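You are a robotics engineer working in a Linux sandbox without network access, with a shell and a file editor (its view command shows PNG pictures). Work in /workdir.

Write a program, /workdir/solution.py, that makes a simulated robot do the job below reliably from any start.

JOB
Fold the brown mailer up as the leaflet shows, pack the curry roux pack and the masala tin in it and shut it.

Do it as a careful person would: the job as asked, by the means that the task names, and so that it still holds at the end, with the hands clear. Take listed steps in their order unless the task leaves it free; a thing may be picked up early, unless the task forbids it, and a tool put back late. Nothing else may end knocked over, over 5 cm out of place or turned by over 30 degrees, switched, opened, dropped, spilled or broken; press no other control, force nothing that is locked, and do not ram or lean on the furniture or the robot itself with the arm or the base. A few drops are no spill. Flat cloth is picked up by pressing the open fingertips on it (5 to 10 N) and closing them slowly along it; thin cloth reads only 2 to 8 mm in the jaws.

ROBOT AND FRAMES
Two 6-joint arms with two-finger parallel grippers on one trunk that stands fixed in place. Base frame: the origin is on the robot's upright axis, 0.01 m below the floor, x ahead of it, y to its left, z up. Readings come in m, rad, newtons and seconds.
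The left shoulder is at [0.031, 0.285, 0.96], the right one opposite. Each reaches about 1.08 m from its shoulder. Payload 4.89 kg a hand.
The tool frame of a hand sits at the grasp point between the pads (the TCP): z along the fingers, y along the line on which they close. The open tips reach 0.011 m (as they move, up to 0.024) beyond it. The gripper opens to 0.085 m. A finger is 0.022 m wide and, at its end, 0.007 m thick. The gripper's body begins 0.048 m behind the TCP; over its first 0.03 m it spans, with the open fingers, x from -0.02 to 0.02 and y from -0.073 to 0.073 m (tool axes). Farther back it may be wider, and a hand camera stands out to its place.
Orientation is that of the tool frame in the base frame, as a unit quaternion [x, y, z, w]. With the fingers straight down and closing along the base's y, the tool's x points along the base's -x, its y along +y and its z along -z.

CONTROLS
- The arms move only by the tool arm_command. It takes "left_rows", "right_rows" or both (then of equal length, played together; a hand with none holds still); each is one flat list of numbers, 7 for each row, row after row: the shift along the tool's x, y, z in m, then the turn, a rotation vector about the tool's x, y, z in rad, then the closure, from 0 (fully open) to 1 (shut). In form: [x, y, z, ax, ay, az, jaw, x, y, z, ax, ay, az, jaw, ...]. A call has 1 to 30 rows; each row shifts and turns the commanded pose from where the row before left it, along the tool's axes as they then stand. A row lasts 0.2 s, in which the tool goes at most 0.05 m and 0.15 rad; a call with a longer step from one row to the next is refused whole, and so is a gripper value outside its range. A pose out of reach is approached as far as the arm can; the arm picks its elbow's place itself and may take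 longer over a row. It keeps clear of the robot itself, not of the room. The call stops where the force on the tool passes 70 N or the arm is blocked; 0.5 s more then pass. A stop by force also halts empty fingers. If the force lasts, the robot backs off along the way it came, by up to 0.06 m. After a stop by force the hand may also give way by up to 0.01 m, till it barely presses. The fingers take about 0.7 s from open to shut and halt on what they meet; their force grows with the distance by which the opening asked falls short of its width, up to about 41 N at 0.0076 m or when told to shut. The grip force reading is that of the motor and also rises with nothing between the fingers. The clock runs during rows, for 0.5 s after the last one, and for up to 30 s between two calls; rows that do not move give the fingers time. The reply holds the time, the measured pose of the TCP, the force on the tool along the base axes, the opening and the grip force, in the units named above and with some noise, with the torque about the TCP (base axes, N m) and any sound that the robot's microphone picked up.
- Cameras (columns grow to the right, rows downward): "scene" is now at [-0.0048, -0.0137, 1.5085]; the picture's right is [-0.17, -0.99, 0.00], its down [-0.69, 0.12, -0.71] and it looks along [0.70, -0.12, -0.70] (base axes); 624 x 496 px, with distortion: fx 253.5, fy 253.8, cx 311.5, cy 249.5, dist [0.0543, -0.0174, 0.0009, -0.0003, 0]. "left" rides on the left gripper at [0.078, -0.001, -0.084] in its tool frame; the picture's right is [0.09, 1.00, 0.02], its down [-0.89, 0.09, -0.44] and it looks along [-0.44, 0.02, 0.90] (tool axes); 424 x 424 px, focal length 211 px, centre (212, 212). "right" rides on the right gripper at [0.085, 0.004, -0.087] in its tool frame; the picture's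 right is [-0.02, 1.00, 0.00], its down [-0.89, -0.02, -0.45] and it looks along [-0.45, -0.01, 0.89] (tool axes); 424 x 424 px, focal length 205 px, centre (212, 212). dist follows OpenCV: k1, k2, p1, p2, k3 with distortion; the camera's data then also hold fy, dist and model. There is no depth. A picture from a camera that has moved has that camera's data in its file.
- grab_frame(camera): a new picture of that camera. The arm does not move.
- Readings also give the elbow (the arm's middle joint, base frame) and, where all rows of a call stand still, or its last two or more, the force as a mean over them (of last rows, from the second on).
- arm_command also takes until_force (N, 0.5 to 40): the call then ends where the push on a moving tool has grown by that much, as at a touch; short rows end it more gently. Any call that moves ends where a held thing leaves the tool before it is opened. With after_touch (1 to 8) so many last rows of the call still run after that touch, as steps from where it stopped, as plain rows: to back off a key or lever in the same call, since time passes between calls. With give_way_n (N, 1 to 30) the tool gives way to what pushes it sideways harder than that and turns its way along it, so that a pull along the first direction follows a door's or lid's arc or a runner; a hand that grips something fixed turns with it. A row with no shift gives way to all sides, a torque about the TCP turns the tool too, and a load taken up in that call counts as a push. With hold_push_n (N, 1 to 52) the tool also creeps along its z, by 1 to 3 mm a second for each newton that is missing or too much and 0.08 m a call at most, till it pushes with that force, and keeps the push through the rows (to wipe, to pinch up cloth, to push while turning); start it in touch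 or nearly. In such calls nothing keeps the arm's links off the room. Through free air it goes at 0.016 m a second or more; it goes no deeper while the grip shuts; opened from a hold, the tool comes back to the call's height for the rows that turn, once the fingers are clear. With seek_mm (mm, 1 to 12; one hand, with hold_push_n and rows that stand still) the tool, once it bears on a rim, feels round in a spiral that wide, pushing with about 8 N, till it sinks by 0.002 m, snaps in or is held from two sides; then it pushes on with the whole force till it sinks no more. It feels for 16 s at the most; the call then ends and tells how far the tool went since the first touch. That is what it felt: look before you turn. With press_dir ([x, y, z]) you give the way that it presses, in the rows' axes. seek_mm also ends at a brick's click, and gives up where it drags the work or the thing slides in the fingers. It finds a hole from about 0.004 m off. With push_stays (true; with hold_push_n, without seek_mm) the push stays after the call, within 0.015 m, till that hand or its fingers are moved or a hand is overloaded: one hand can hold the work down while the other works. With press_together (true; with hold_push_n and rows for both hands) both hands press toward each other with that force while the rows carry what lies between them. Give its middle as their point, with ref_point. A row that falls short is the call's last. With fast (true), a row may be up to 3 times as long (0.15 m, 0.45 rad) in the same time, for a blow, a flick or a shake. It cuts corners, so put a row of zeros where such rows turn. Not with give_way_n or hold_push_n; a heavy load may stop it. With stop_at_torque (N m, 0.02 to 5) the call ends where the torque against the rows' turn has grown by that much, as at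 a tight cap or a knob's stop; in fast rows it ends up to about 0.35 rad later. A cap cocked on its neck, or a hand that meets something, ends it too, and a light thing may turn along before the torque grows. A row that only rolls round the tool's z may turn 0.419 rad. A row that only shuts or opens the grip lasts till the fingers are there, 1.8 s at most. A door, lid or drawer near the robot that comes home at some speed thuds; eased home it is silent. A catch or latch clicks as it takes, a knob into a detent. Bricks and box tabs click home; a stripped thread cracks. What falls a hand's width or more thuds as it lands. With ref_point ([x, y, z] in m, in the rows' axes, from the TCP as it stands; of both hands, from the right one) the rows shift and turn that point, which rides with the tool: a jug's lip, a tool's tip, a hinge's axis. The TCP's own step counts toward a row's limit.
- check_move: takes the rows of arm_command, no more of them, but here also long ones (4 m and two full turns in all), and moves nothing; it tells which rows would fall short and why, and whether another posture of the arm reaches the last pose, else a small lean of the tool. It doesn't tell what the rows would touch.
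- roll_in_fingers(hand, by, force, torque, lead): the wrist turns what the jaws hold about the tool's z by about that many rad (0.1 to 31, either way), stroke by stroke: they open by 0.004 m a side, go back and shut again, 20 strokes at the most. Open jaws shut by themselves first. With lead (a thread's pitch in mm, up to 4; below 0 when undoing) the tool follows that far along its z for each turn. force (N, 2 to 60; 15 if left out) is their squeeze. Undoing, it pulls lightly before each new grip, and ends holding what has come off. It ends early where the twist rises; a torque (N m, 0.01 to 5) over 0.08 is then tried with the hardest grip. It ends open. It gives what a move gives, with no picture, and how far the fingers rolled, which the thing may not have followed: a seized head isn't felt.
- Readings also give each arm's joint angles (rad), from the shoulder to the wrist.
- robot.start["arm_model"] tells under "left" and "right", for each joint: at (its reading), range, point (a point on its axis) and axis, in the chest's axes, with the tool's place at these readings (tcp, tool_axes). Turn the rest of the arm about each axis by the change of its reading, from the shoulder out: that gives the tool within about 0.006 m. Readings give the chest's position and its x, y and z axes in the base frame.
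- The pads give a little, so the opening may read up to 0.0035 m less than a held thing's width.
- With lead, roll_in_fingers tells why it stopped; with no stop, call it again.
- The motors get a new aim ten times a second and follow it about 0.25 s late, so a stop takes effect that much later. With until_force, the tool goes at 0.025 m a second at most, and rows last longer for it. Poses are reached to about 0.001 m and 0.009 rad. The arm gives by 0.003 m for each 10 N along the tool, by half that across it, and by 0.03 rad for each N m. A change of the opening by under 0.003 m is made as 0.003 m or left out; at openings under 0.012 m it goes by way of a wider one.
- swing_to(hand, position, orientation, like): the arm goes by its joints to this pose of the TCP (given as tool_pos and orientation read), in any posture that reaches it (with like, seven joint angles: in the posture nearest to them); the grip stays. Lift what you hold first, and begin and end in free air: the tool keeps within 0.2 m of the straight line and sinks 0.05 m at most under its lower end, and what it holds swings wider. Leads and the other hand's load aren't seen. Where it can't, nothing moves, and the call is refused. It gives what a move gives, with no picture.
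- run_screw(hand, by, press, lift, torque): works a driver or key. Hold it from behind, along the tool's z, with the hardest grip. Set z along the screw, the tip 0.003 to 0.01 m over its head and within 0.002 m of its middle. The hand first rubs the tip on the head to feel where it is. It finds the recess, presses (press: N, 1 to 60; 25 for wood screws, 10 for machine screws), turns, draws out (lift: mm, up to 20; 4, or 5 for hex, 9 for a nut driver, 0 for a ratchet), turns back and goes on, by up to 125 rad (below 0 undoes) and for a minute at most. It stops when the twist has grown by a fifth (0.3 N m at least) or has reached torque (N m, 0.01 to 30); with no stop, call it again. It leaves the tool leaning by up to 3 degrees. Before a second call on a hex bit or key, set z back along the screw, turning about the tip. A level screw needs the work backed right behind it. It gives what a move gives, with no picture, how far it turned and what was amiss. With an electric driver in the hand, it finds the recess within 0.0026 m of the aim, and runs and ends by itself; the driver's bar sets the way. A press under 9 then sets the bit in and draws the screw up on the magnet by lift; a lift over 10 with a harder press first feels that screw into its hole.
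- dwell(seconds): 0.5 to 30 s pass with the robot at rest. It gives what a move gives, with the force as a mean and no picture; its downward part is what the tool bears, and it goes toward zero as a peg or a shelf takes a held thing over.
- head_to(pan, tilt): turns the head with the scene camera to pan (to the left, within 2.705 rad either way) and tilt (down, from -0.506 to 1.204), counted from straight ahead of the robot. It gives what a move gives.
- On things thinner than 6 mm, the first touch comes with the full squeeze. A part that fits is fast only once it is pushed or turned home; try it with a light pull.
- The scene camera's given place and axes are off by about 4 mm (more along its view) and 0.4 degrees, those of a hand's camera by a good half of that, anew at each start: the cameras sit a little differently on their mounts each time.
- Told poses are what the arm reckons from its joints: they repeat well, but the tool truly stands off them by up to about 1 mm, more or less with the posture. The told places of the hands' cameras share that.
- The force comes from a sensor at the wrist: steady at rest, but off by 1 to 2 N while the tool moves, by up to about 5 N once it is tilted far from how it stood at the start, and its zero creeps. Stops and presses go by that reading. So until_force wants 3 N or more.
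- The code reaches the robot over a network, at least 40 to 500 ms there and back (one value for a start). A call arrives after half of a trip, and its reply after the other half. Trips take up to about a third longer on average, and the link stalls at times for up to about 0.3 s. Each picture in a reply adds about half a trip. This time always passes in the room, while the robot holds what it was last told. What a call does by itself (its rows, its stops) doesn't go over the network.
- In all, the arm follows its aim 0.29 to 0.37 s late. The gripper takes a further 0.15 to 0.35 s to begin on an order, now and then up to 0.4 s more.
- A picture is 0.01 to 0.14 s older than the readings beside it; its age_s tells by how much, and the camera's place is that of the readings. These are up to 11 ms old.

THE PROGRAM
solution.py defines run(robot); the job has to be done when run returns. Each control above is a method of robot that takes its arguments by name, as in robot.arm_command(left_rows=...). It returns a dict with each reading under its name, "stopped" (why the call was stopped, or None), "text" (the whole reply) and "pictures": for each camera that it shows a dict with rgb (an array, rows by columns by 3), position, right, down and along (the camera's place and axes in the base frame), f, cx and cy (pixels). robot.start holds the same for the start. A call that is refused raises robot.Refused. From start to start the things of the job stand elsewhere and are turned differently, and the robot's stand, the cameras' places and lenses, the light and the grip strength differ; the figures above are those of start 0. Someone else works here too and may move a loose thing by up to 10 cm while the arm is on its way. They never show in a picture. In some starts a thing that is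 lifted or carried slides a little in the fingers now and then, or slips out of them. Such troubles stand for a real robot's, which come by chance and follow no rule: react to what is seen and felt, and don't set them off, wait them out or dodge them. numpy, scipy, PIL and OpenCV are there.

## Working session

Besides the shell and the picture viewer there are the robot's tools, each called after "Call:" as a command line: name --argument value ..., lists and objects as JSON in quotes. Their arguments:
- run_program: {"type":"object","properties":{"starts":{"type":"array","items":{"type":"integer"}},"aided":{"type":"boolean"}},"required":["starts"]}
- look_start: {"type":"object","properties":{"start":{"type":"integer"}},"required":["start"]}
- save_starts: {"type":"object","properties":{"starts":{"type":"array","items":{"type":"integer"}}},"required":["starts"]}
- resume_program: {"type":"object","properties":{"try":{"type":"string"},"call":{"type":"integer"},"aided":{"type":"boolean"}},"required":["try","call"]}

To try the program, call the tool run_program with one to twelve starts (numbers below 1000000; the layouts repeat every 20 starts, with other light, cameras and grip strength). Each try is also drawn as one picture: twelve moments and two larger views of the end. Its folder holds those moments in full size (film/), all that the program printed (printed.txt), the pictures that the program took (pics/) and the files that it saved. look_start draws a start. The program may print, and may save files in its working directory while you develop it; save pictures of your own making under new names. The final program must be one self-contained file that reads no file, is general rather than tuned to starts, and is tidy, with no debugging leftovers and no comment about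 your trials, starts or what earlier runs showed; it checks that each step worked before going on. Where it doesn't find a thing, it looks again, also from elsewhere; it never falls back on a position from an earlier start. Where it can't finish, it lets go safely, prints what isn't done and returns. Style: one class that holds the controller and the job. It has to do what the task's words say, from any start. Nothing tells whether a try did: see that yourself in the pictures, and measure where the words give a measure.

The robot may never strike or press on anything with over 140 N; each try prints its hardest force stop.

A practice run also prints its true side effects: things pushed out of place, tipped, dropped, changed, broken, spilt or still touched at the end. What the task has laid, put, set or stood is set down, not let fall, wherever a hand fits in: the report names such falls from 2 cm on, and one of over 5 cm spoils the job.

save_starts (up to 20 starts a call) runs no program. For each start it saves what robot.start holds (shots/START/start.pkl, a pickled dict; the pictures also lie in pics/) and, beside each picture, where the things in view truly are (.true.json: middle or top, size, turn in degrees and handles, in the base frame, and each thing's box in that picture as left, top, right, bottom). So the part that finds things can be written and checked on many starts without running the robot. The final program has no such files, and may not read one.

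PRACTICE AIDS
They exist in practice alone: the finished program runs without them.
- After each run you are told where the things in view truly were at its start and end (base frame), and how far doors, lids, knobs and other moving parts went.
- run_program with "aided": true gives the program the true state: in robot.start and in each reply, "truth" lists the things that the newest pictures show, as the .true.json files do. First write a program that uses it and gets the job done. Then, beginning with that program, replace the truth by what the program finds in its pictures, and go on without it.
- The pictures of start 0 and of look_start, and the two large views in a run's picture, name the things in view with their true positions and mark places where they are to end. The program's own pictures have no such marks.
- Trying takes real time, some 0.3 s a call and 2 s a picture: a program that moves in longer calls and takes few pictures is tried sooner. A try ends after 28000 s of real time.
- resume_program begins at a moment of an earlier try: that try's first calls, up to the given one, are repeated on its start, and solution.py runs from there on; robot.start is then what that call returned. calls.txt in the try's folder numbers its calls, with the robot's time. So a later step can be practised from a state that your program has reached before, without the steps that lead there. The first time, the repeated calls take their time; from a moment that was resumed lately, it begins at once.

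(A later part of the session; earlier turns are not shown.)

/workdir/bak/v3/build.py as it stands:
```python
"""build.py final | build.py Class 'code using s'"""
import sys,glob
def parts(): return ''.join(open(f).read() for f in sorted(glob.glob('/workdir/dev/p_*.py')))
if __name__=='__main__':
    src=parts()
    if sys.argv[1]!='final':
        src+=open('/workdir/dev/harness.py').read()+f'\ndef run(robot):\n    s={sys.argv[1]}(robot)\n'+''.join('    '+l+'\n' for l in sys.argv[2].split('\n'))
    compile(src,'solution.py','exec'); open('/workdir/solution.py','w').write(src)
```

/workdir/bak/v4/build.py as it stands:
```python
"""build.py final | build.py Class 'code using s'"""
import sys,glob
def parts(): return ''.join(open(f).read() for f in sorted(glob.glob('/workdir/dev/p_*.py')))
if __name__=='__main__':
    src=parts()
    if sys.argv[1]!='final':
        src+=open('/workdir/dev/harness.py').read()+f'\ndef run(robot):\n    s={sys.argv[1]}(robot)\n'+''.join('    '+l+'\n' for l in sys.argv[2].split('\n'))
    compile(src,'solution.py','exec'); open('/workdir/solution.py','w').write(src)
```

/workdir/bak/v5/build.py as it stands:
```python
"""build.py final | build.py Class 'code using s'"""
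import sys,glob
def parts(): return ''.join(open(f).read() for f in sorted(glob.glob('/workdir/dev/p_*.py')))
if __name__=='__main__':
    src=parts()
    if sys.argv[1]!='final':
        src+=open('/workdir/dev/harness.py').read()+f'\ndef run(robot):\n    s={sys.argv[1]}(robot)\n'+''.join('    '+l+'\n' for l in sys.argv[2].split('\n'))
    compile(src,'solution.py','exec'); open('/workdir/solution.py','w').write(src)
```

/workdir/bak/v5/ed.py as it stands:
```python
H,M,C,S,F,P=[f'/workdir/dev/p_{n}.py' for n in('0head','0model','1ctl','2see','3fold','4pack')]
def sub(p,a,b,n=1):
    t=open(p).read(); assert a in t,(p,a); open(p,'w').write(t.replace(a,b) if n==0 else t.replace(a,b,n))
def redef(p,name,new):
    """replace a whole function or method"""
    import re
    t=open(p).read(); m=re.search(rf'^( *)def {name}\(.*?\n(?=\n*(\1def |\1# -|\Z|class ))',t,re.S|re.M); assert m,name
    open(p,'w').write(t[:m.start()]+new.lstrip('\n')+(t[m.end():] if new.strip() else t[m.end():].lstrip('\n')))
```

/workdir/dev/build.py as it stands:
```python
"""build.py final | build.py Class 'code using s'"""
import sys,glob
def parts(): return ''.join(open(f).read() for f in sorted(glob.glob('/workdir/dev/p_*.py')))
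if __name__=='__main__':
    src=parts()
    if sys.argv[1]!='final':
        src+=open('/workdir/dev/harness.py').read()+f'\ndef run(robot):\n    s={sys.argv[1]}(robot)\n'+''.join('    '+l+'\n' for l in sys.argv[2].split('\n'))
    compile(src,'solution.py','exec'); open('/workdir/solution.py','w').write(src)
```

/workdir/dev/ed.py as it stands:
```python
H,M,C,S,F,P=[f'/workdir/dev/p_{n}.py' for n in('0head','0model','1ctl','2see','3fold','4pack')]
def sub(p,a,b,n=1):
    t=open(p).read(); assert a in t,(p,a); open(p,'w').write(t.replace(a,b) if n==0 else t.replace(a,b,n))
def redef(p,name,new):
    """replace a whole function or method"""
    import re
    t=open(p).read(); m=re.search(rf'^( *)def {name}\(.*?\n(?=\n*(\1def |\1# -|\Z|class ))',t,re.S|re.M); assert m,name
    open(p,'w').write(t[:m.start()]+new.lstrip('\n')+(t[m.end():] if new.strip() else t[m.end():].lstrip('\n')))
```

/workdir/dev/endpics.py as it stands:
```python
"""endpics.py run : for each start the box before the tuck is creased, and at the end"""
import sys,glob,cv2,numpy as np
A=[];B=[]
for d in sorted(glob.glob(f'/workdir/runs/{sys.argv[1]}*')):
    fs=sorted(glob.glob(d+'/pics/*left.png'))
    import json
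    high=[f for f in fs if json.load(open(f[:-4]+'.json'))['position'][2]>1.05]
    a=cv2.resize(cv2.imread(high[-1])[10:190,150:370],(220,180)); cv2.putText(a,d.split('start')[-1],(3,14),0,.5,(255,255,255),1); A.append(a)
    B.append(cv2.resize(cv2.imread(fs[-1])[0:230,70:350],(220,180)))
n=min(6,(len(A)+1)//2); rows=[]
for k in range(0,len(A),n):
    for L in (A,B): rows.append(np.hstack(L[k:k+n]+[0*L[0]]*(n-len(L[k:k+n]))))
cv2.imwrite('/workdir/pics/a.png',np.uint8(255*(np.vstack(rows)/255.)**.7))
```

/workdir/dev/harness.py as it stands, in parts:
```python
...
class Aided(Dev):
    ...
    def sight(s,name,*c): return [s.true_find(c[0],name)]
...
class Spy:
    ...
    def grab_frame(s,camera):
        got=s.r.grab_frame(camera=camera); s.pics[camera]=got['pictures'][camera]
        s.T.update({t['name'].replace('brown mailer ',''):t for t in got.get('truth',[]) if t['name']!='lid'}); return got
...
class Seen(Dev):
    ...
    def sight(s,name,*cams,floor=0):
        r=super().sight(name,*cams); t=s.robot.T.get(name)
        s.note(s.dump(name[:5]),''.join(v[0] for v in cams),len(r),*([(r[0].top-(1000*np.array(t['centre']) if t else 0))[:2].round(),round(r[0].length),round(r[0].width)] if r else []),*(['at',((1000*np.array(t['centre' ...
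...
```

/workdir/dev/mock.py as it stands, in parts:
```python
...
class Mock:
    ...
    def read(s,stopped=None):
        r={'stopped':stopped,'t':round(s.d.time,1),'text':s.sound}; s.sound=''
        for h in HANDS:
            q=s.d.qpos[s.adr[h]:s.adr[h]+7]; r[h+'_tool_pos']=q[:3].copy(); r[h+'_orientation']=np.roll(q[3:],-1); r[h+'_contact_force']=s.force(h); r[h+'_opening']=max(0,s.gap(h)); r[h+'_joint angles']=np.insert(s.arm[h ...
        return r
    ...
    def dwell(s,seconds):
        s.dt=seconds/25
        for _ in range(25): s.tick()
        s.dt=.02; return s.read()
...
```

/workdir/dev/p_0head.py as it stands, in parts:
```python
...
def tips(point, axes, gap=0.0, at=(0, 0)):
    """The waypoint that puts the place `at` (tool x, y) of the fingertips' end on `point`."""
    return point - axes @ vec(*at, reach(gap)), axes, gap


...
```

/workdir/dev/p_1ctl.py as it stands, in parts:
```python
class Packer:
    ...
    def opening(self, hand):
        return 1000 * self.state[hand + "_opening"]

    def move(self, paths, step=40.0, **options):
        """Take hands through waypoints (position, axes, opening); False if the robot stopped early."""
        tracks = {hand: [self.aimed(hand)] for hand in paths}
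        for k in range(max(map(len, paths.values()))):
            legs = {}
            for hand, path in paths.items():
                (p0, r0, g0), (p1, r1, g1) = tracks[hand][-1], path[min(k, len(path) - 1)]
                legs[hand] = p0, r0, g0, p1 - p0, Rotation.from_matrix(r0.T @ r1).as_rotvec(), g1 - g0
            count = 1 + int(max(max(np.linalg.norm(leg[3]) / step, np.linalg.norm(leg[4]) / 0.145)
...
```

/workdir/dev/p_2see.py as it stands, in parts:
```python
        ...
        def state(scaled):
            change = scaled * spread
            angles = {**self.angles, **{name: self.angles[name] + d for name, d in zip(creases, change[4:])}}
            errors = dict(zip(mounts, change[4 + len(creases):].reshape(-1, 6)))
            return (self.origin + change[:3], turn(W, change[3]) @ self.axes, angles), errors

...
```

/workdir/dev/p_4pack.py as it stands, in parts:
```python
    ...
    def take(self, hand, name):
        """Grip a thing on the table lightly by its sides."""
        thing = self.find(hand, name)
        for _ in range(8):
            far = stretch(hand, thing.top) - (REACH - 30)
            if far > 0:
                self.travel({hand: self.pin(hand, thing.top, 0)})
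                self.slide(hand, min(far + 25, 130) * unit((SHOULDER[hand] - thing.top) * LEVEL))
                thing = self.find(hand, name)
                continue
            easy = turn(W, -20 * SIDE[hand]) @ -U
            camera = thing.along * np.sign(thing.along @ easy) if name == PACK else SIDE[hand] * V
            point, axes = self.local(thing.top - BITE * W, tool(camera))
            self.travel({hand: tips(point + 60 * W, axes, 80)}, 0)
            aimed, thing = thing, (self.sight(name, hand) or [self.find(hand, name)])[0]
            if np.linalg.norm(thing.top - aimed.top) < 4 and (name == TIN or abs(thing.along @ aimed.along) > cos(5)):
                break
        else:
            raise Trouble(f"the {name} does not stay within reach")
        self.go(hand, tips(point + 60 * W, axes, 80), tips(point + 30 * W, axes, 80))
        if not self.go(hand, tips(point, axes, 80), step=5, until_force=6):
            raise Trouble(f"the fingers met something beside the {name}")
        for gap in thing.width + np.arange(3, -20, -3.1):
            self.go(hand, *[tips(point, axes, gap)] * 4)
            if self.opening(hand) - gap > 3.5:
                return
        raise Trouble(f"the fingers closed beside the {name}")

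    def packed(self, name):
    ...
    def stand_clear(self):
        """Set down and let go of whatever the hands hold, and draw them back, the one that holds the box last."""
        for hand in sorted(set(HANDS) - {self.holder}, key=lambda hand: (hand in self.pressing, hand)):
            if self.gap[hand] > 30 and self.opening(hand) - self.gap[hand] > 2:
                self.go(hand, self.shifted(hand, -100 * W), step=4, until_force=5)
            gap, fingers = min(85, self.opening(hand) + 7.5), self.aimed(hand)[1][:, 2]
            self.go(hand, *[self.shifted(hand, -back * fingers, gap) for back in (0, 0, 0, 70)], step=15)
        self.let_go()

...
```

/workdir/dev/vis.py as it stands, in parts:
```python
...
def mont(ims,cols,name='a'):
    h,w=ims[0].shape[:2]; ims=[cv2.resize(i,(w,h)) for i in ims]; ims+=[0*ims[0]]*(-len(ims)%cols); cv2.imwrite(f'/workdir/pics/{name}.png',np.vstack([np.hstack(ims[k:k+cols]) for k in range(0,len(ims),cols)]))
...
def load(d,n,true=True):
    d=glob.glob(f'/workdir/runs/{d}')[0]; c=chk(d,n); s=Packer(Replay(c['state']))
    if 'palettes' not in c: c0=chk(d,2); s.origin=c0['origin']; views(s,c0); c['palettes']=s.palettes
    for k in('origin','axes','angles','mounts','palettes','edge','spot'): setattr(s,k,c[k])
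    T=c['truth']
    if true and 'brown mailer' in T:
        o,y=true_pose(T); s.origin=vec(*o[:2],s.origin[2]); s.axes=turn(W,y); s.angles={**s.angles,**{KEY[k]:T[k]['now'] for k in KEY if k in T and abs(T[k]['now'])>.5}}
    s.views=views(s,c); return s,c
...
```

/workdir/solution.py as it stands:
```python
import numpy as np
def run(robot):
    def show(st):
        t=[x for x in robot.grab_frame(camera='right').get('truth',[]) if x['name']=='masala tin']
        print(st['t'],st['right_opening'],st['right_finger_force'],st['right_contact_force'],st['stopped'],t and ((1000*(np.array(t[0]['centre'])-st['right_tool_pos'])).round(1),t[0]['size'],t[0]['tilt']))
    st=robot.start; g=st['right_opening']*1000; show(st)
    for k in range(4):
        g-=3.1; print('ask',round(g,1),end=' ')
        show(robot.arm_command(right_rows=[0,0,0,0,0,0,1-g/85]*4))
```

Call:
resume_program --try "045_start135" --call 314 --aided true

```text
start 135: the program ran to its end; ended at 766 s after 9 calls; force stops 0; side effects: order box left roll is still touched; order tin is still touched; picture: runs/046_start135/film.png
truly, at the start (base frame, m): brown mailer middle [0.788, -0.212, 0.737], turned -125.0 degrees; curry roux pack middle [0.905, 0.076, 0.744], turned 31.0 degrees; brown mailer inside top [0.791, -0.215, 0.738], turned -125.0 degrees; masala tin middle [0.832, -0.446, 0.744], turned 39.0 degrees; brown mailer right inner wall middle [0.678, -0.372, 0.737], turned to -0.0 degrees (shut 90.0, open 0.0); brown mailer right front ear middle [0.657, -0.259, 0.737], turned to -0.0 degrees (shut 90.0, open 0.0); brown mailer right wall top middle [0.697, -0.344, 0.737], turned to -0.0 degrees (shut 90.0, open 0.0); brown mailer left front ear middle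 [0.785, -0.073, 0.737], turned to -0.0 degrees (shut 90.0, open 0.0); brown mailer right outer wall middle [0.717, -0.315, 0.737], turned to -0.0 degrees (shut 90.0, open 0.0); brown mailer front wall middle [0.72, -0.165, 0.737], turned to 0.0 degrees (shut 90.0, open 0.0); brown mailer right back ear middle [0.791, -0.351, 0.737], turned to 0.0 degrees (shut 90.0, open 0.0); brown mailer left outer wall middle [0.859, -0.109, 0.737], turned to -0.0 degrees (shut 90.0, open 0.0); brown mailer left wall top middle [0.879, -0.081, 0.737], turned to -0.0 degrees (shut 90.0, open 0.0); brown mailer left inner wall middle [0.898, -0.053, 0.737], turned to -0.0 degrees (shut 90.0, open 0.0)
truly, at the end (base frame, m): brown mailer middle [0.686, 0.001, 0.737], turned -89.0 degrees; curry roux pack middle [0.679, -0.001, 0.747], turned -89.0 degrees; brown mailer inside top [0.69, 0.001, 0.738], turned -89.0 degrees; masala tin middle [0.833, -0.447, 0.744], turned 39.0 degrees; brown mailer left wall top middle [0.684, 0.091, 0.8], turned to 93.1 degrees (shut 90.0, open 0.0); brown mailer left front ear middle [0.655, 0.091, 0.767], turned to 89.5 degrees (shut 90.0, open 0.0); brown mailer left outer wall middle [0.684, 0.095, 0.768], turned to 89.6 degrees (shut 90.0, open 0.0); brown mailer left inner wall middle [0.684, 0.088, 0.769], turned to 86.2 degrees (shut 90.0, open 0.0); brown mailer left lid wing middle [0.738, 0.107, 0.849], turned to 0.1 degrees (shut 90.0, open 0.0); brown mailer front wall middle [0.634, 0.0, 0.768], turned to 89.4 degrees (shut 90.0, open 0.0); brown mailer lid middle [0.74, 0.002, 0.85], turned to -1.5 degrees (shut 90.0, open 0.0); brown mailer back wall middle [0.738, 0.002, 0.768], turned to 89.4 degrees (shut 90.0, open 0.0);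 brown mailer tuck flap middle [0.742, 0.002, 0.927], turned to 0.9 degrees (shut 90.0, open 0.0); brown mailer right wall top middle [0.688, -0.089, 0.8], turned to 93.3 degrees (shut 90.0, open 0.0); brown mailer right inner wall middle [0.688, -0.085, 0.769], turned to 86.1 degrees (shut 90.0, open 0.0); brown mailer right front ear middle [0.659, -0.089, 0.767], turned to 90.0 degrees (shut 90.0, open 0.0)
truly, parts that move: brown mailer right inner wall turns from 90 (shut) to 0 (open) degrees: -0 at the start, -0 to 103 on the way, 86.1 at the end; brown mailer right front ear turns from 90 (shut) to 0 (open) degrees: -0 at the start, -50.5 to 166.8 on the way, 90 at the end; brown mailer right wall top turns from 90 (shut) to 0 (open) degrees: -0 at the start, -0 to 98.6 on the way, 93.3 at the end; brown mailer left front ear turns from 90 (shut) to 0 (open) degrees: -0 at the start, -50.5 to 166.3 on the way, 89.5 at the end; brown mailer right outer wall turns from 90 (shut) to 0 (open) degrees: -0 at the start, -0 to 90.4 on the way, 89.6 at the end; brown mailer front wall turns from 90 (shut) to 0 (open) degrees: 0 at the start, 0 to 152.6 on the way, 89.4 at the end; brown mailer right back ear turns from 90 (shut) to 0 (open) degrees: 0 at the start, -35 to 160.1 on the way, 90 at the end; brown mailer left outer wall turns from 90 (shut) to 0 (open) degrees: -0 at the start, -0.1 to 90.6 on the way, 89.6 at the end
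758.0 0.0616 0.1 [0.3, -0.5, -0.4] None (array([ -0.6,   0.4, -18.7]), [0.06, 0.06, 0.018], 0)
ask 58.5 760.1 0.0669 2.3 [0.1, -0.1, -0.7] stopped in row 4 (right hand): the held thing left the tool; the commanded pose is now the measured one (array([  0.3,   0.6, -18.5]), [0.06, 0.06, 0.018], 0)
ask 55.4 761.7 0.0599 17.2 [0.5, 0.2, -0.6] None (array([  0.6,   0.6, -18.6]), [0.06, 0.06, 0.018], 0)
ask 52.3 764.0 0.0599 22.3 [0.0, -0.1, -1.1] None (array([ -0.1,  -0.2, -18.7]), [0.06, 0.06, 0.018], 0)
ask 49.2 765.7 0.0599 36.1 [0.2, -0.2, -1.0] None (array([  0. ,  -0.2, -18.7]), [0.06, 0.06, 0.018], 0)
```

```bash
cd /workdir && python3 dev/build.py final && cmp solution.py bak/v6/solution.py && echo restored
```

```text
restored
```

```bash
cd /workdir; cat > /tmp/b.py <<'EOF'
exec(open('/workdir/dev/vis.py').read())
R={PACK:[],TIN:[]}
for d in sorted(glob.glob('/workdir/runs/042*')+glob.glob('/workdir/runs/039*')+glob.glob('/workdir/runs/037*')):
    for k,f in enumerate(sorted(glob.glob(d+'/chk_*'))):
        c=pickle.load(open(f,'rb'))
        for n,h in((PACK,'left'),(TIN,'right')):
            if c['tag']==n[:5] and c['state'][h+'_opening']>.07 and n in c['truth']:
                s,_=load(d.split('/')[-1],k+1,False); r=s.sight(n,h); t=c['truth'][n]
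                if r: R[n].append((1000*t['size'][1],1000*t['size'][2],r[0].width-1000*t['size'][1],*(r[0].top-1000*np.array(t['centre']))[:2]))
for n in R: a=np.array(R[n]); print(n,len(a),'min',a.min(0),'mean',a.mean(0),'max',a.max(0),np.sort(a[:,2]))
EOF
python3 /tmp/b.py; cat > /tmp/b.py <<'EOF'
exec(open('/workdir/dev/vis.py').read())
fs=sorted(glob.glob('/workdir/runs/045_start123/pics/*left.png')); print([f[-12:-9] for f in fs[:12]])
mont([cv2.resize(cv2.imread(f),(300,300)) for f in fs[6:10]+fs[10:14]],4)
EOF
python3 /tmp/b.py; sed -n '22,50p' runs/045_start123/calls.txt | awk '{printf "%s:%s%s ", $1,$2,substr($4,1,1)}'
```

```text
curry roux pack 19 min [50.  17.  -0.5 -1.7 -2.6] mean [54.2 18.1  2.4 -0.5 -0.4] max [58.  19.   4.   1.   1.6] [-0.5  0.2  1.   1.5  2.   2.2  2.2  2.3  2.5  2.6  2.6  2.7  2.9  2.9  3.1  3.3  3.5  3.6  4. ]
masala tin 20 min [51.  17.  -7.3 -0.9 -6. ] mean [55.5 17.9 -1.7  0.1 -1. ] max [60.  19.   0.5  2.4  0.8] [-7.3 -6.  -3.  -2.5 -2.  -2.  -1.9 -1.5 -1.5 -1.1 -1.  -1.  -1.  -0.7 -0.7 -0.5 -0.5 -0.5  0.4  0.5]
['000', '003', '014', '019', '023', '027', '031', '034', '045', '049', '052', '062']
22:49.4g 23:51.2g 24:51.8g 25:56.9a 26:57.3g 27:60.9a 28:63.7a 29:67.5a 30:70.3a 31:72.2a 32:77.2a 33:78.3a 34:78.7g 35:79.2g 36:79.8g 37:81.4g 38:82.0g 39:87.5a 40:88.0g 41:91.7a 42:92.8a 43:95.6a 44:98.2a 45:100.0a 46:102.7a 47:103.0g 48:103.6g 49:108.1a 50:108.5g 
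```

View /workdir/pics/a.png

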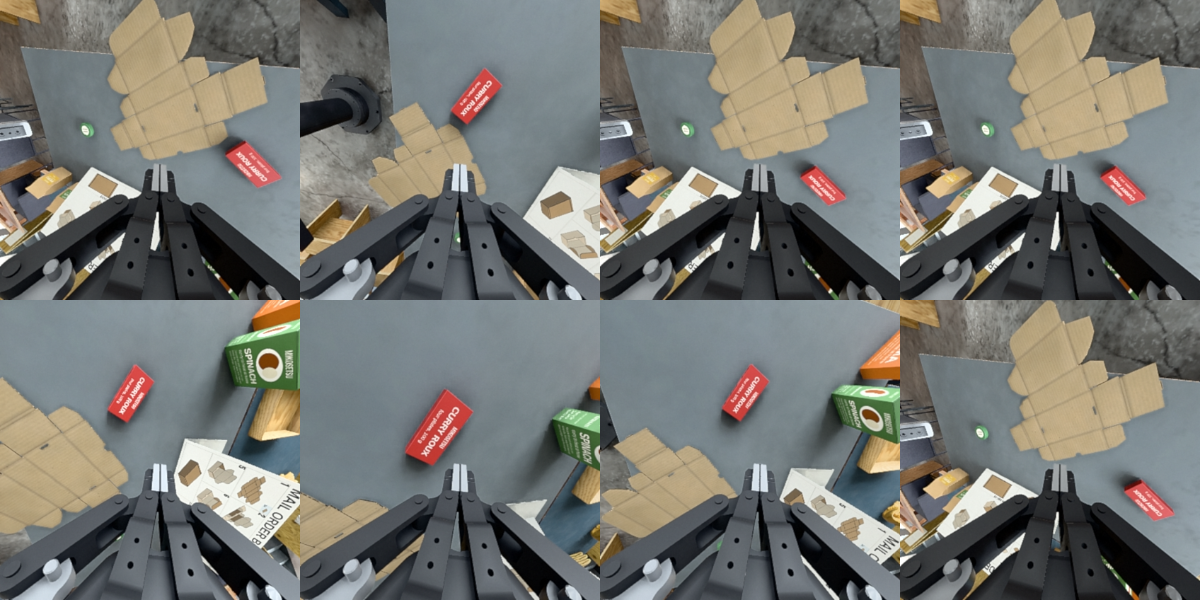

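```bash
cd /workdir && sed -n '372,381p' runs/045_start123/calls.txt | tr '\n' ';'; cat > solution.py <<'EOF'
import numpy as np
def run(robot):
    st=robot.start
    t=[x for x in robot.grab_frame(camera='right').get('truth',[]) if x['name']=='masala tin']
    print(st['t'],st['right_tool_pos'],st['right_opening'],st['right_finger_force'],st['stopped'],t and ((1000*(np.array(t[0]['centre'])-st['right_tool_pos'])).round(1),t[0]['size'],t[0]['tilt']))
    print(robot.dwell(seconds=2)['right_opening'])
EOF
```

```text
372 1005.5 s arm_command;373 1007.7 s arm_command;374 1009.5 s arm_command;375 1011.4 s arm_command;376 1013.2 s arm_command;377 1014.8 s arm_command;378 1016.0 s arm_command;379 1018.6 s arm_command;380 1021.6 s arm_command;381 1024.3 s arm_command;
```

Call:
resume_program --try "045_start123" --call 379 --aided true

```text
start 123: the program ran to its end; ended at 1022 s after 2 calls; force stops 0; side effects: order box left roll is still touched; picture: runs/047_start123/film.png
truly, at the start (base frame, m): brown mailer middle [0.831, -0.018, 0.744], turned 121.0 degrees; curry roux pack middle [0.902, 0.219, 0.752], turned -125.0 degrees; brown mailer inside top [0.827, -0.02, 0.745], turned 121.0 degrees; masala tin middle [0.932, -0.354, 0.751], turned -81.0 degrees; brown mailer right inner wall middle [0.732, 0.148, 0.744], turned to 0.0 degrees (shut 90.0, open 0.0); brown mailer right wall top middle [0.75, 0.119, 0.744], turned to -0.0 degrees (shut 90.0, open 0.0); brown mailer right back ear middle [0.703, 0.037, 0.744], turned to 0.0 degrees (shut 90.0, open 0.0); brown mailer right lid wing middle [0.636, -0.011, 0.744], turned to 0.0 degrees (shut 90.0, open 0.0); brown mailer right outer wall middle [0.767, 0.089, 0.744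], turned to -0.0 degrees (shut 90.0, open 0.0); brown mailer right front ear middle [0.844, 0.12, 0.744], turned to -0.0 degrees (shut 90.0, open 0.0); brown mailer back wall middle [0.759, -0.061, 0.744], turned to -0.0 degrees (shut 90.0, open 0.0); brown mailer lid middle [0.689, -0.102, 0.744], turned to -0.0 degrees (shut 90.0, open 0.0); brown mailer tuck flap middle [0.622, -0.141, 0.744], turned to -0.0 degrees (shut 90.0, open 0.0); brown mailer front wall middle [0.902, 0.024, 0.744], turned to 0.0 degrees (shut 90.0, open 0.0)
truly, at the end (base frame, m): brown mailer middle [0.752, 0.001, 0.744], turned -89.0 degrees; curry roux pack middle [0.747, -0.001, 0.755], turned 91.0 degrees; brown mailer inside top [0.756, 0.001, 0.745], turned -89.0 degrees; masala tin middle [0.856, -0.318, 0.751], turned -115.0 degrees; brown mailer left wall top middle [0.751, 0.091, 0.807], turned to 93.0 degrees (shut 90.0, open 0.0); brown mailer left outer wall middle [0.751, 0.094, 0.776], turned to 89.6 degrees (shut 90.0, open 0.0); brown mailer left inner wall middle [0.751, 0.087, 0.776], turned to 86.3 degrees (shut 90.0, open 0.0); brown mailer left back ear middle [0.78, 0.091, 0.774], turned to 89.5 degrees (shut 90.0, open 0.0); brown mailer left lid wing middle [0.805, 0.107, 0.857], turned to 0.0 degrees (shut 90.0, open 0.0); brown mailer front wall middle [0.701, 0.0, 0.775], turned to 89.4 degrees (shut 90.0, open 0.0); brown mailer lid middle [0.806, 0.001, 0.857], turned to -1.5 degrees (shut 90.0, open 0.0); brown mailer back wall middle [0.804, 0.001, 0.775], turned to 89.4 degrees (shut 90.0, open 0.0); brown mailer tuck flap middle [0.809, 0.002, 0.934], turned to 0.8 degrees (shut 90.0, open 0.0); brown mailer right wall top middle [0.754, -0.09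, 0.807], turned to 93.3 degrees (shut 90.0, open 0.0); brown mailer right inner wall middle [0.754, -0.086, 0.776], turned to 86.0 degrees (shut 90.0, open 0.0); brown mailer right front ear middle [0.725, -0.09, 0.774], turned to 89.4 degrees (shut 90.0, open 0.0)
truly, parts that move: brown mailer right inner wall turns from 90 (shut) to 0 (open) degrees: 0 at the start, 0 to 105.2 on the way, 86 at the end; brown mailer right wall top turns from 90 (shut) to 0 (open) degrees: -0 at the start, -0 to 98.6 on the way, 93.3 at the end; brown mailer right back ear turns from 90 (shut) to 0 (open) degrees: 0 at the start, -31.5 to 159.3 on the way, 89.4 at the end; brown mailer right lid wing turns from 90 (shut) to 0 (open) degrees: 0 at the start, 0 to 0.1 on the way, 0.1 at the end; brown mailer right outer wall turns from 90 (shut) to 0 (open) degrees: -0 at the start, -1.4 to 90.4 on the way, 89.6 at the end; brown mailer right front ear turns from 90 (shut) to 0 (open) degrees: -0 at the start, -42.9 to 167 on the way, 89.4 at the end; brown mailer back wall turns from 90 (shut) to 0 (open) degrees: -0 at the start, -0.1 to 149.3 on the way, 89.4 at the end; brown mailer lid turns from 90 (shut) to 0 (open) degrees: -0 at the start, -1.5 to 10.4 on the way, -1.5 at the end
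1018.6 [0.8105, -0.2974, 0.787] 0.054 0.1 stopped in row 9 (right hand): the held thing left the tool; the commanded pose is now the measured one (array([ 45.5, -20.6, -36. ]), [0.06, 0.06, 0.017], 0)
0.054
```

```bash
cd /workdir && python3 dev/build.py final && cmp solution.py bak/v6/solution.py && echo restored
```

```text
restored
```

```bash
cd /workdir && cat > /tmp/e.py <<'EOF'
exec(open('dev/ed.py').read())
sub(P,'''        for gap in thing.width + np.arange(3, -20, -3.1):
            self.go(hand, *[tips(point, axes, gap)] * 4)
            if self.opening(hand) - gap > 3.5:
                return
''','''        for gap in thing.width + np.arange(3, -20, -3.1):
            with suppress(Trouble):  # Jaws that barely touch a thing may open again, which stops the call.
                self.go(hand, *[tips(point, axes, gap)] * 4)
            if self.holding(hand):
                return
''')
sub(P,'if self.gap[hand] > 30 and self.opening(hand) - self.gap[hand] > 2:','if self.gap[hand] > 30 and self.holding(hand):')
sub(C,'''    def move(self, paths''','''    def holding(self, hand):
        """Whether the jaws are squeezing something that keeps them from the opening asked."""
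        return self.opening(hand) - self.gap[hand] > 3.5 and self.state[hand + "_finger_force"] > 6

    def move(self, paths''')
t=open('dev/endpics.py').read()
t=t.replace("    a=cv2.resize(","    calls=[l.split() for l in open(d+'/calls.txt') if l[0].isdigit()]; n=[int(c[0]) for c in calls if c[3]=='dwell'][-4:][0]\n    high=[f for f in high if int(f.split('/')[-1][:3])<n]\n    a=cv2.resize(").replace('[10:190,150:370]','[20:200,100:320]')
open('dev/endpics.py','w').write(t)
EOF
python3 /tmp/e.py && python3 dev/build.py final && mkdir -p bak/v7 && cp dev/p_*.py solution.py bak/v7/ && diff bak/v6/solution.py solution.py; python3 dev/endpics.py 045
```

```text
362a363,366
>     def holding(self, hand):
>         """Whether the jaws are squeezing something that keeps them from the opening asked."""
>         return self.opening(hand) - self.gap[hand] > 3.5 and self.state[hand + "_finger_force"] > 6
> 
961,962c965,967
<             self.go(hand, *[tips(point, axes, gap)] * 4)
<             if self.opening(hand) - gap > 3.5:
---
>             with suppress(Trouble):  # Jaws that barely touch a thing may open again, which stops the call.
>                 self.go(hand, *[tips(point, axes, gap)] * 4)
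>             if self.holding(hand):
1109c1114
<             if self.gap[hand] > 30 and self.opening(hand) - self.gap[hand] > 2:
---
>             if self.gap[hand] > 30 and self.holding(hand):
```

View /workdir/pics/a.png

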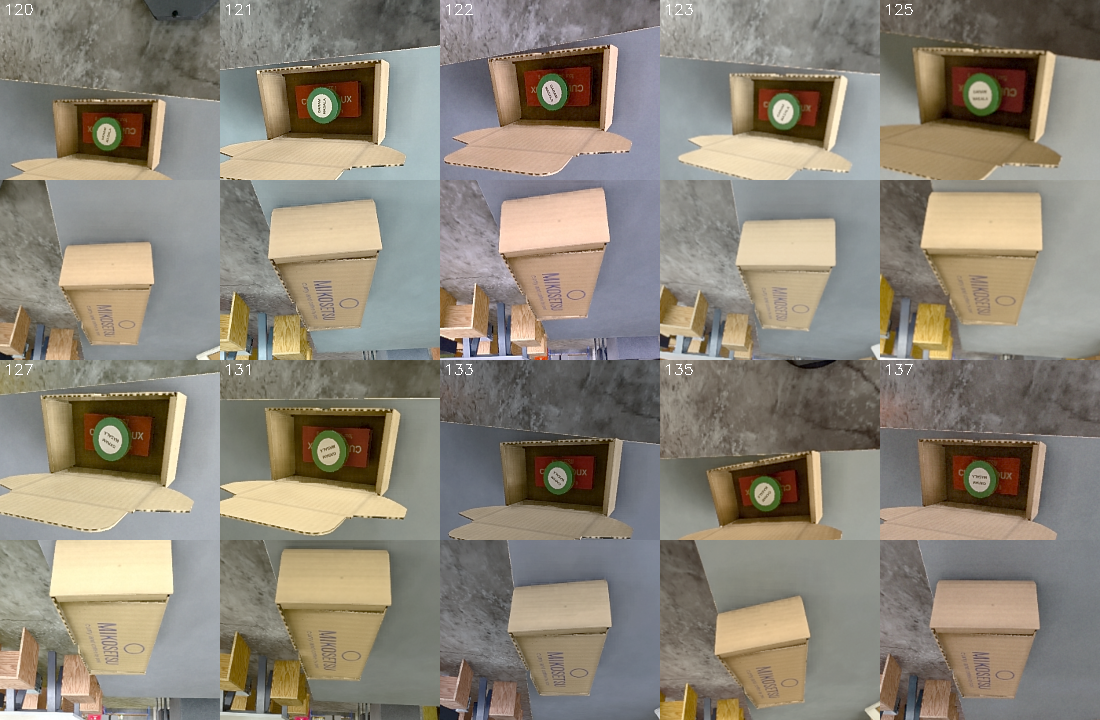

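Call:
run_program --starts '[124,126,128,129,130,132,134,136,138,139,147,155]'

```text
start 124: the program ran to its end; ended at 1016 s after 427 calls; force stops 0; side effects: none; picture: runs/048_start124/film.png
truly, at the start (base frame, m): brown mailer middle [0.739, 0.112, 0.737], turned -76.0 degrees; curry roux pack middle [0.916, 0.383, 0.745], turned 176.0 degrees; brown mailer inside top [0.743, 0.113, 0.739], turned -76.0 degrees; masala tin middle [0.954, -0.196, 0.745], turned 101.0 degrees; brown mailer left inner wall middle [0.692, 0.3, 0.737], turned to -0.0 degrees (shut 90.0, open 0.0); brown mailer left wall top middle [0.7, 0.267, 0.737], turned to -0.0 degrees (shut 90.0, open 0.0); brown mailer left front ear middle [0.632, 0.201, 0.737], turned to -0.0 degrees (shut 90.0, open 0.0); brown mailer left outer wall middle [0.708, 0.233, 0.737], turned to -0.0 degrees (shut 90.0, open 0.0); brown mailer right front ear middle [0.688, -0.017, 0.737], turned to -0.0 degrees (shut 90.0, open 0.0); brown mailer right inner wall middle [0.787, -0.076, 0.737], turned to -0.0 degrees (shut 90.0, open 0.0); brown mailer right wall top middle [0.779, -0.043, 0.737], turned to -0.0 degrees (shut 90.0, open 0.0); brown mailer right outer wall middle [0.77, -0.009, 0.737], turned to -0.0 degrees (shut 90.0, open 0.0); brown mailer left back ear middle [0.791, 0.241, 0.737], turned to 0.0 degrees (shut 90.0, open 0.0); brown mailer front wall middle [0.659, 0.092, 0.737], turned to 0.0 degrees (shut 90.0, open 0.0); brown mailer right back ear middle [0.846, 0.023, 0.737], turned to 0.0 degrees (shut 90.0, open 0.0); brown mailer left lid wing middle [0.873, 0.254, 0.737], turned to 0.0 degrees (shut 90.0, open 0.0)
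truly, at the end (base frame, m): brown mailer right wall top middle [0.677, -0.092, 0.8], turned to 93.2 degrees (shut 90.0, open 0.0); brown mailer left wall top middle [0.663, 0.088, 0.8], turned to 93.1 degrees (shut 90.0, open 0.0); brown mailer right lid wing middle [0.678, -0.08, 0.775], turned to 99.8 degrees (shut 90.0, open 0.0); brown mailer left lid wing middle [0.666, 0.076, 0.775], turned to 100.1 degrees (shut 90.0, open 0.0); brown mailer right outer wall middle [0.677, -0.095, 0.769], turned to 89.6 degrees (shut 90.0, open 0.0); brown mailer left outer wall middle [0.663, 0.091, 0.769], turned to 89.6 degrees (shut 90.0, open 0.0); brown mailer right inner wall middle [0.677, -0.088, 0.769], turned to 86.1 degrees (shut 90.0, open 0.0); brown mailer left inner wall middle [0.663, 0.084, 0.769], turned to 86.3 degrees (shut 90.0, open 0.0); brown mailer lid middle [0.67, -0.002, 0.798], turned to 91.5 degrees (shut 90.0, open 0.0); brown mailer front wall middle [0.618, -0.006, 0.769], turned to 89.2 degrees (shut 90.0, open 0.0); brown mailer back wall middle [0.721, 0.002, 0.769], turned to 91.2 degrees (shut 90.0, open 0.0)
truly, parts that move: brown mailer left inner wall turns from 90 (shut) to 0 (open) degrees: -0 at the start, -0 to 103.2 on the way, 86.3 at the end; brown mailer left wall top turns from 90 (shut) to 0 (open) degrees: -0 at the start, -0 to 98.6 on the way, 93.1 at the end; brown mailer left front ear turns from 90 (shut) to 0 (open) degrees: -0 at the start, -42.8 to 167.5 on the way, 90 at the end; brown mailer left outer wall turns from 90 (shut) to 0 (open) degrees: -0 at the start, -0.1 to 90.7 on the way, 89.6 at the end; brown mailer right front ear turns from 90 (shut) to 0 (open) degrees: -0 at the start, -42.8 to 166.8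 on the way, 89.7 at the end; brown mailer right inner wall turns from 90 (shut) to 0 (open) degrees: -0 at the start, -0 to 103.6 on the way, 86.1 at the end; brown mailer right wall top turns from 90 (shut) to 0 (open) degrees: -0 at the start, -0 to 98.6 on the way, 93.2 at the end; brown mailer right outer wall turns from 90 (shut) to 0 (open) degrees: -0 at the start, -0 to 90.4 on the way, 89.6 at the end
Trouble with packing the masala tin: a move was stopped: stopped in row 2 (right hand): the held thing left the tool; the commanded pose is now the measured one.

start 126: the program ran to its end; ended at 1070 s after 441 calls; force stops 0; side effects: none; picture: runs/048_start126/film.png
truly, at the start (base frame, m): brown mailer middle [0.781, -0.068, 0.736], turned 97.0 degrees; curry roux pack middle [1.017, 0.334, 0.744], turned -8.0 degrees; brown mailer inside top [0.777, -0.069, 0.738], turned 97.0 degrees; masala tin middle [0.876, -0.341, 0.744], turned 128.0 degrees; brown mailer left inner wall middle [0.803, -0.261, 0.736], turned to -0.0 degrees (shut 90.0, open 0.0); brown mailer left lid wing middle [0.63, -0.191, 0.736], turned to 0.0 degrees (shut 90.0, open 0.0); brown mailer left back ear middle [0.713, -0.189, 0.736], turned to 0.0 degrees (shut 90.0, open 0.0); brown mailer left wall top middle [0.799, -0.227, 0.736], turned to -0.0 degrees (shut 90.0, open 0.0); brown mailer left outer wall middle [0.795, -0.192, 0.736], turned to -0.0 degrees (shut 90.0, open 0.0); brown mailer left front ear middle [0.875, -0.171, 0.736], turned to -0.0 degrees (shut 90.0, open 0.0); brown mailer lid middle [0.618, -0.087, 0.736], turned to -0.0 degrees (shut 90.0, open 0.0); brown mailer back wall middle [0.698, -0.078, 0.736], turned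 to -0.0 degrees (shut 90.0, open 0.0); brown mailer tuck flap middle [0.541, -0.096, 0.736], turned to -0.0 degrees (shut 90.0, open 0.0)
truly, at the end (base frame, m): brown mailer left wall top middle [0.709, 0.089, 0.799], turned to 93.3 degrees (shut 90.0, open 0.0); brown mailer right wall top middle [0.715, -0.091, 0.799], turned to 93.4 degrees (shut 90.0, open 0.0); brown mailer left lid wing middle [0.711, 0.077, 0.774], turned to 100.1 degrees (shut 90.0, open 0.0); brown mailer right lid wing middle [0.716, -0.079, 0.774], turned to 100.3 degrees (shut 90.0, open 0.0); brown mailer left outer wall middle [0.709, 0.093, 0.768], turned to 89.6 degrees (shut 90.0, open 0.0); brown mailer right outer wall middle [0.715, -0.094, 0.768], turned to 89.6 degrees (shut 90.0, open 0.0); brown mailer left inner wall middle [0.71, 0.086, 0.768], turned to 86.0 degrees (shut 90.0, open 0.0); brown mailer right inner wall middle [0.714, -0.087, 0.768], turned to 86.0 degrees (shut 90.0, open 0.0); brown mailer lid middle [0.712, -0.001, 0.797], turned to 91.5 degrees (shut 90.0, open 0.0); brown mailer back wall middle [0.763, 0.001, 0.768], turned to 91.2 degrees (shut 90.0, open 0.0); brown mailer front wall middle [0.66, -0.002, 0.768], turned to 89.2 degrees (shut 90.0, open 0.0)
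truly, parts that move: brown mailer left inner wall turns from 90 (shut) to 0 (open) degrees: -0 at the start, -0 to 101.6 on the way, 86 at the end; brown mailer left lid wing turns from 90 (shut) to 0 (open) degrees: 0 at the start, 0 to 167.5 on the way, 100.1 at the end; brown mailer left back ear turns from 90 (shut) to 0 (open) degrees: 0 at the start, -36.9 to 159.2 on the way, 89.6 at the end; brown mailer left wall top turns from 90 (shut) to 0 (open) degrees: -0 at the start, -0 to 98.6 on the way, 93.3 at the end; brown mailer left outer wall turns from 90 (shut) to 0 (open) degrees: -0 at the start, -0.1 to 90.7 on the way, 89.6 at the end; brown mailer left front ear turns from 90 (shut) to 0 (open) degrees: -0 at the start, -37.3 to 166.5 on the way, 90 at the end; brown mailer lid turns from 90 (shut) to 0 (open) degrees: -0 at the start, -18.6 to 91.5 on the way, 91.5 at the end; brown mailer back wall turns from 90 (shut) to 0 (open) degrees: -0 at the start, -0 to 150.3 on the way, 91.2 at the end

start 128: the program ran to its end; ended at 1155 s after 457 calls; force stops 0; side effects: none; picture: runs/048_start128/film.png
truly, at the start (base frame, m): brown mailer middle [0.828, 0.026, 0.748], turned 61.0 degrees; curry roux pack middle [0.794, 0.403, 0.755], turned 96.0 degrees; brown mailer inside top [0.825, 0.028, 0.749], turned 61.0 degrees; masala tin middle [0.975, -0.15, 0.756], turned 89.0 degrees; brown mailer left inner wall middle [0.734, -0.144, 0.748], turned to -0.0 degrees (shut 90.0, open 0.0); brown mailer left wall top middle [0.75, -0.114, 0.748], turned to -0.0 degrees (shut 90.0, open 0.0); brown mailer left outer wall middle [0.767, -0.084, 0.748], turned to -0.0 degrees (shut 90.0, open 0.0); brown mailer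 left front ear middle [0.845, -0.112, 0.748], turned to -0.0 degrees (shut 90.0, open 0.0); brown mailer left back ear middle [0.702, -0.033, 0.748], turned to 0.0 degrees (shut 90.0, open 0.0); brown mailer tuck flap middle [0.617, 0.144, 0.748], turned to -0.0 degrees (shut 90.0, open 0.0); brown mailer right lid wing middle [0.736, 0.197, 0.748], turned to 0.0 degrees (shut 90.0, open 0.0); brown mailer left lid wing middle [0.634, 0.014, 0.748], turned to 0.0 degrees (shut 90.0, open 0.0); brown mailer lid middle [0.685, 0.106, 0.748], turned to -0.0 degrees (shut 90.0, open 0.0); brown mailer front wall middle [0.9, -0.015, 0.748], turned to 0.0 degrees (shut 90.0, open 0.0); brown mailer right back ear middle [0.812, 0.164, 0.748], turned to 0.0 degrees (shut 90.0, open 0.0); brown mailer back wall middle [0.756, 0.066, 0.748], turned to -0.0 degrees (shut 90.0, open 0.0)
truly, at the end (base frame, m): brown mailer right wall top middle [0.67, -0.09, 0.81], turned to 93.3 degrees (shut 90.0, open 0.0); brown mailer left wall top middle [0.655, 0.09, 0.81], turned to 93.0 degrees (shut 90.0, open 0.0); brown mailer right lid wing middle [0.67, -0.078, 0.786], turned to 99.7 degrees (shut 90.0, open 0.0); brown mailer left lid wing middle [0.657, 0.078, 0.786], turned to 100.4 degrees (shut 90.0, open 0.0); brown mailer left outer wall middle [0.654, 0.093, 0.779], turned to 89.6 degrees (shut 90.0, open 0.0); brown mailer right outer wall middle [0.67, -0.093, 0.779], turned to 89.6 degrees (shut 90.0, open 0.0); brown mailer right inner wall middle [0.669, -0.086, 0.78], turned to 86.1 degrees (shut 90.0, open 0.0); brown mailer left inner wall middle [0.655, 0.086, 0.78], turned to 86.3 degrees (shut 90.0, open 0.0); brown mailer lid middle [0.662, 0.0, 0.808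], turned to 91.5 degrees (shut 90.0, open 0.0); brown mailer front wall middle [0.61, -0.004, 0.779], turned to 89.2 degrees (shut 90.0, open 0.0); brown mailer tuck flap middle [0.613, -0.004, 0.778], turned to 88.1 degrees (shut 90.0, open 0.0); brown mailer back wall middle [0.713, 0.004, 0.779], turned to 91.2 degrees (shut 90.0, open 0.0)
truly, parts that move: brown mailer left inner wall turns from 90 (shut) to 0 (open) degrees: -0 at the start, -0.9 to 103 on the way, 86.3 at the end; brown mailer left wall top turns from 90 (shut) to 0 (open) degrees: -0 at the start, -1.3 to 98.5 on the way, 93 at the end; brown mailer left outer wall turns from 90 (shut) to 0 (open) degrees: -0 at the start, -0.1 to 90.7 on the way, 89.6 at the end; brown mailer left front ear turns from 90 (shut) to 0 (open) degrees: -0 at the start, -41.8 to 167.2 on the way, 89.4 at the end; brown mailer left back ear turns from 90 (shut) to 0 (open) degrees: 0 at the start, -38.5 to 159.6 on the way, 90 at the end; brown mailer tuck flap turns from 90 (shut) to 0 (open) degrees: -0 at the start, -1.2 to 115.3 on the way, 88.1 at the end; brown mailer right lid wing turns from 90 (shut) to 0 (open) degrees: 0 at the start, 0 to 166.8 on the way, 99.7 at the end; brown mailer left lid wing turns from 90 (shut) to 0 (open) degrees: 0 at the start, 0 to 168 on the way, 100.4 at the end
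Trouble with packing the masala tin: the fingers found nothing to bear on.

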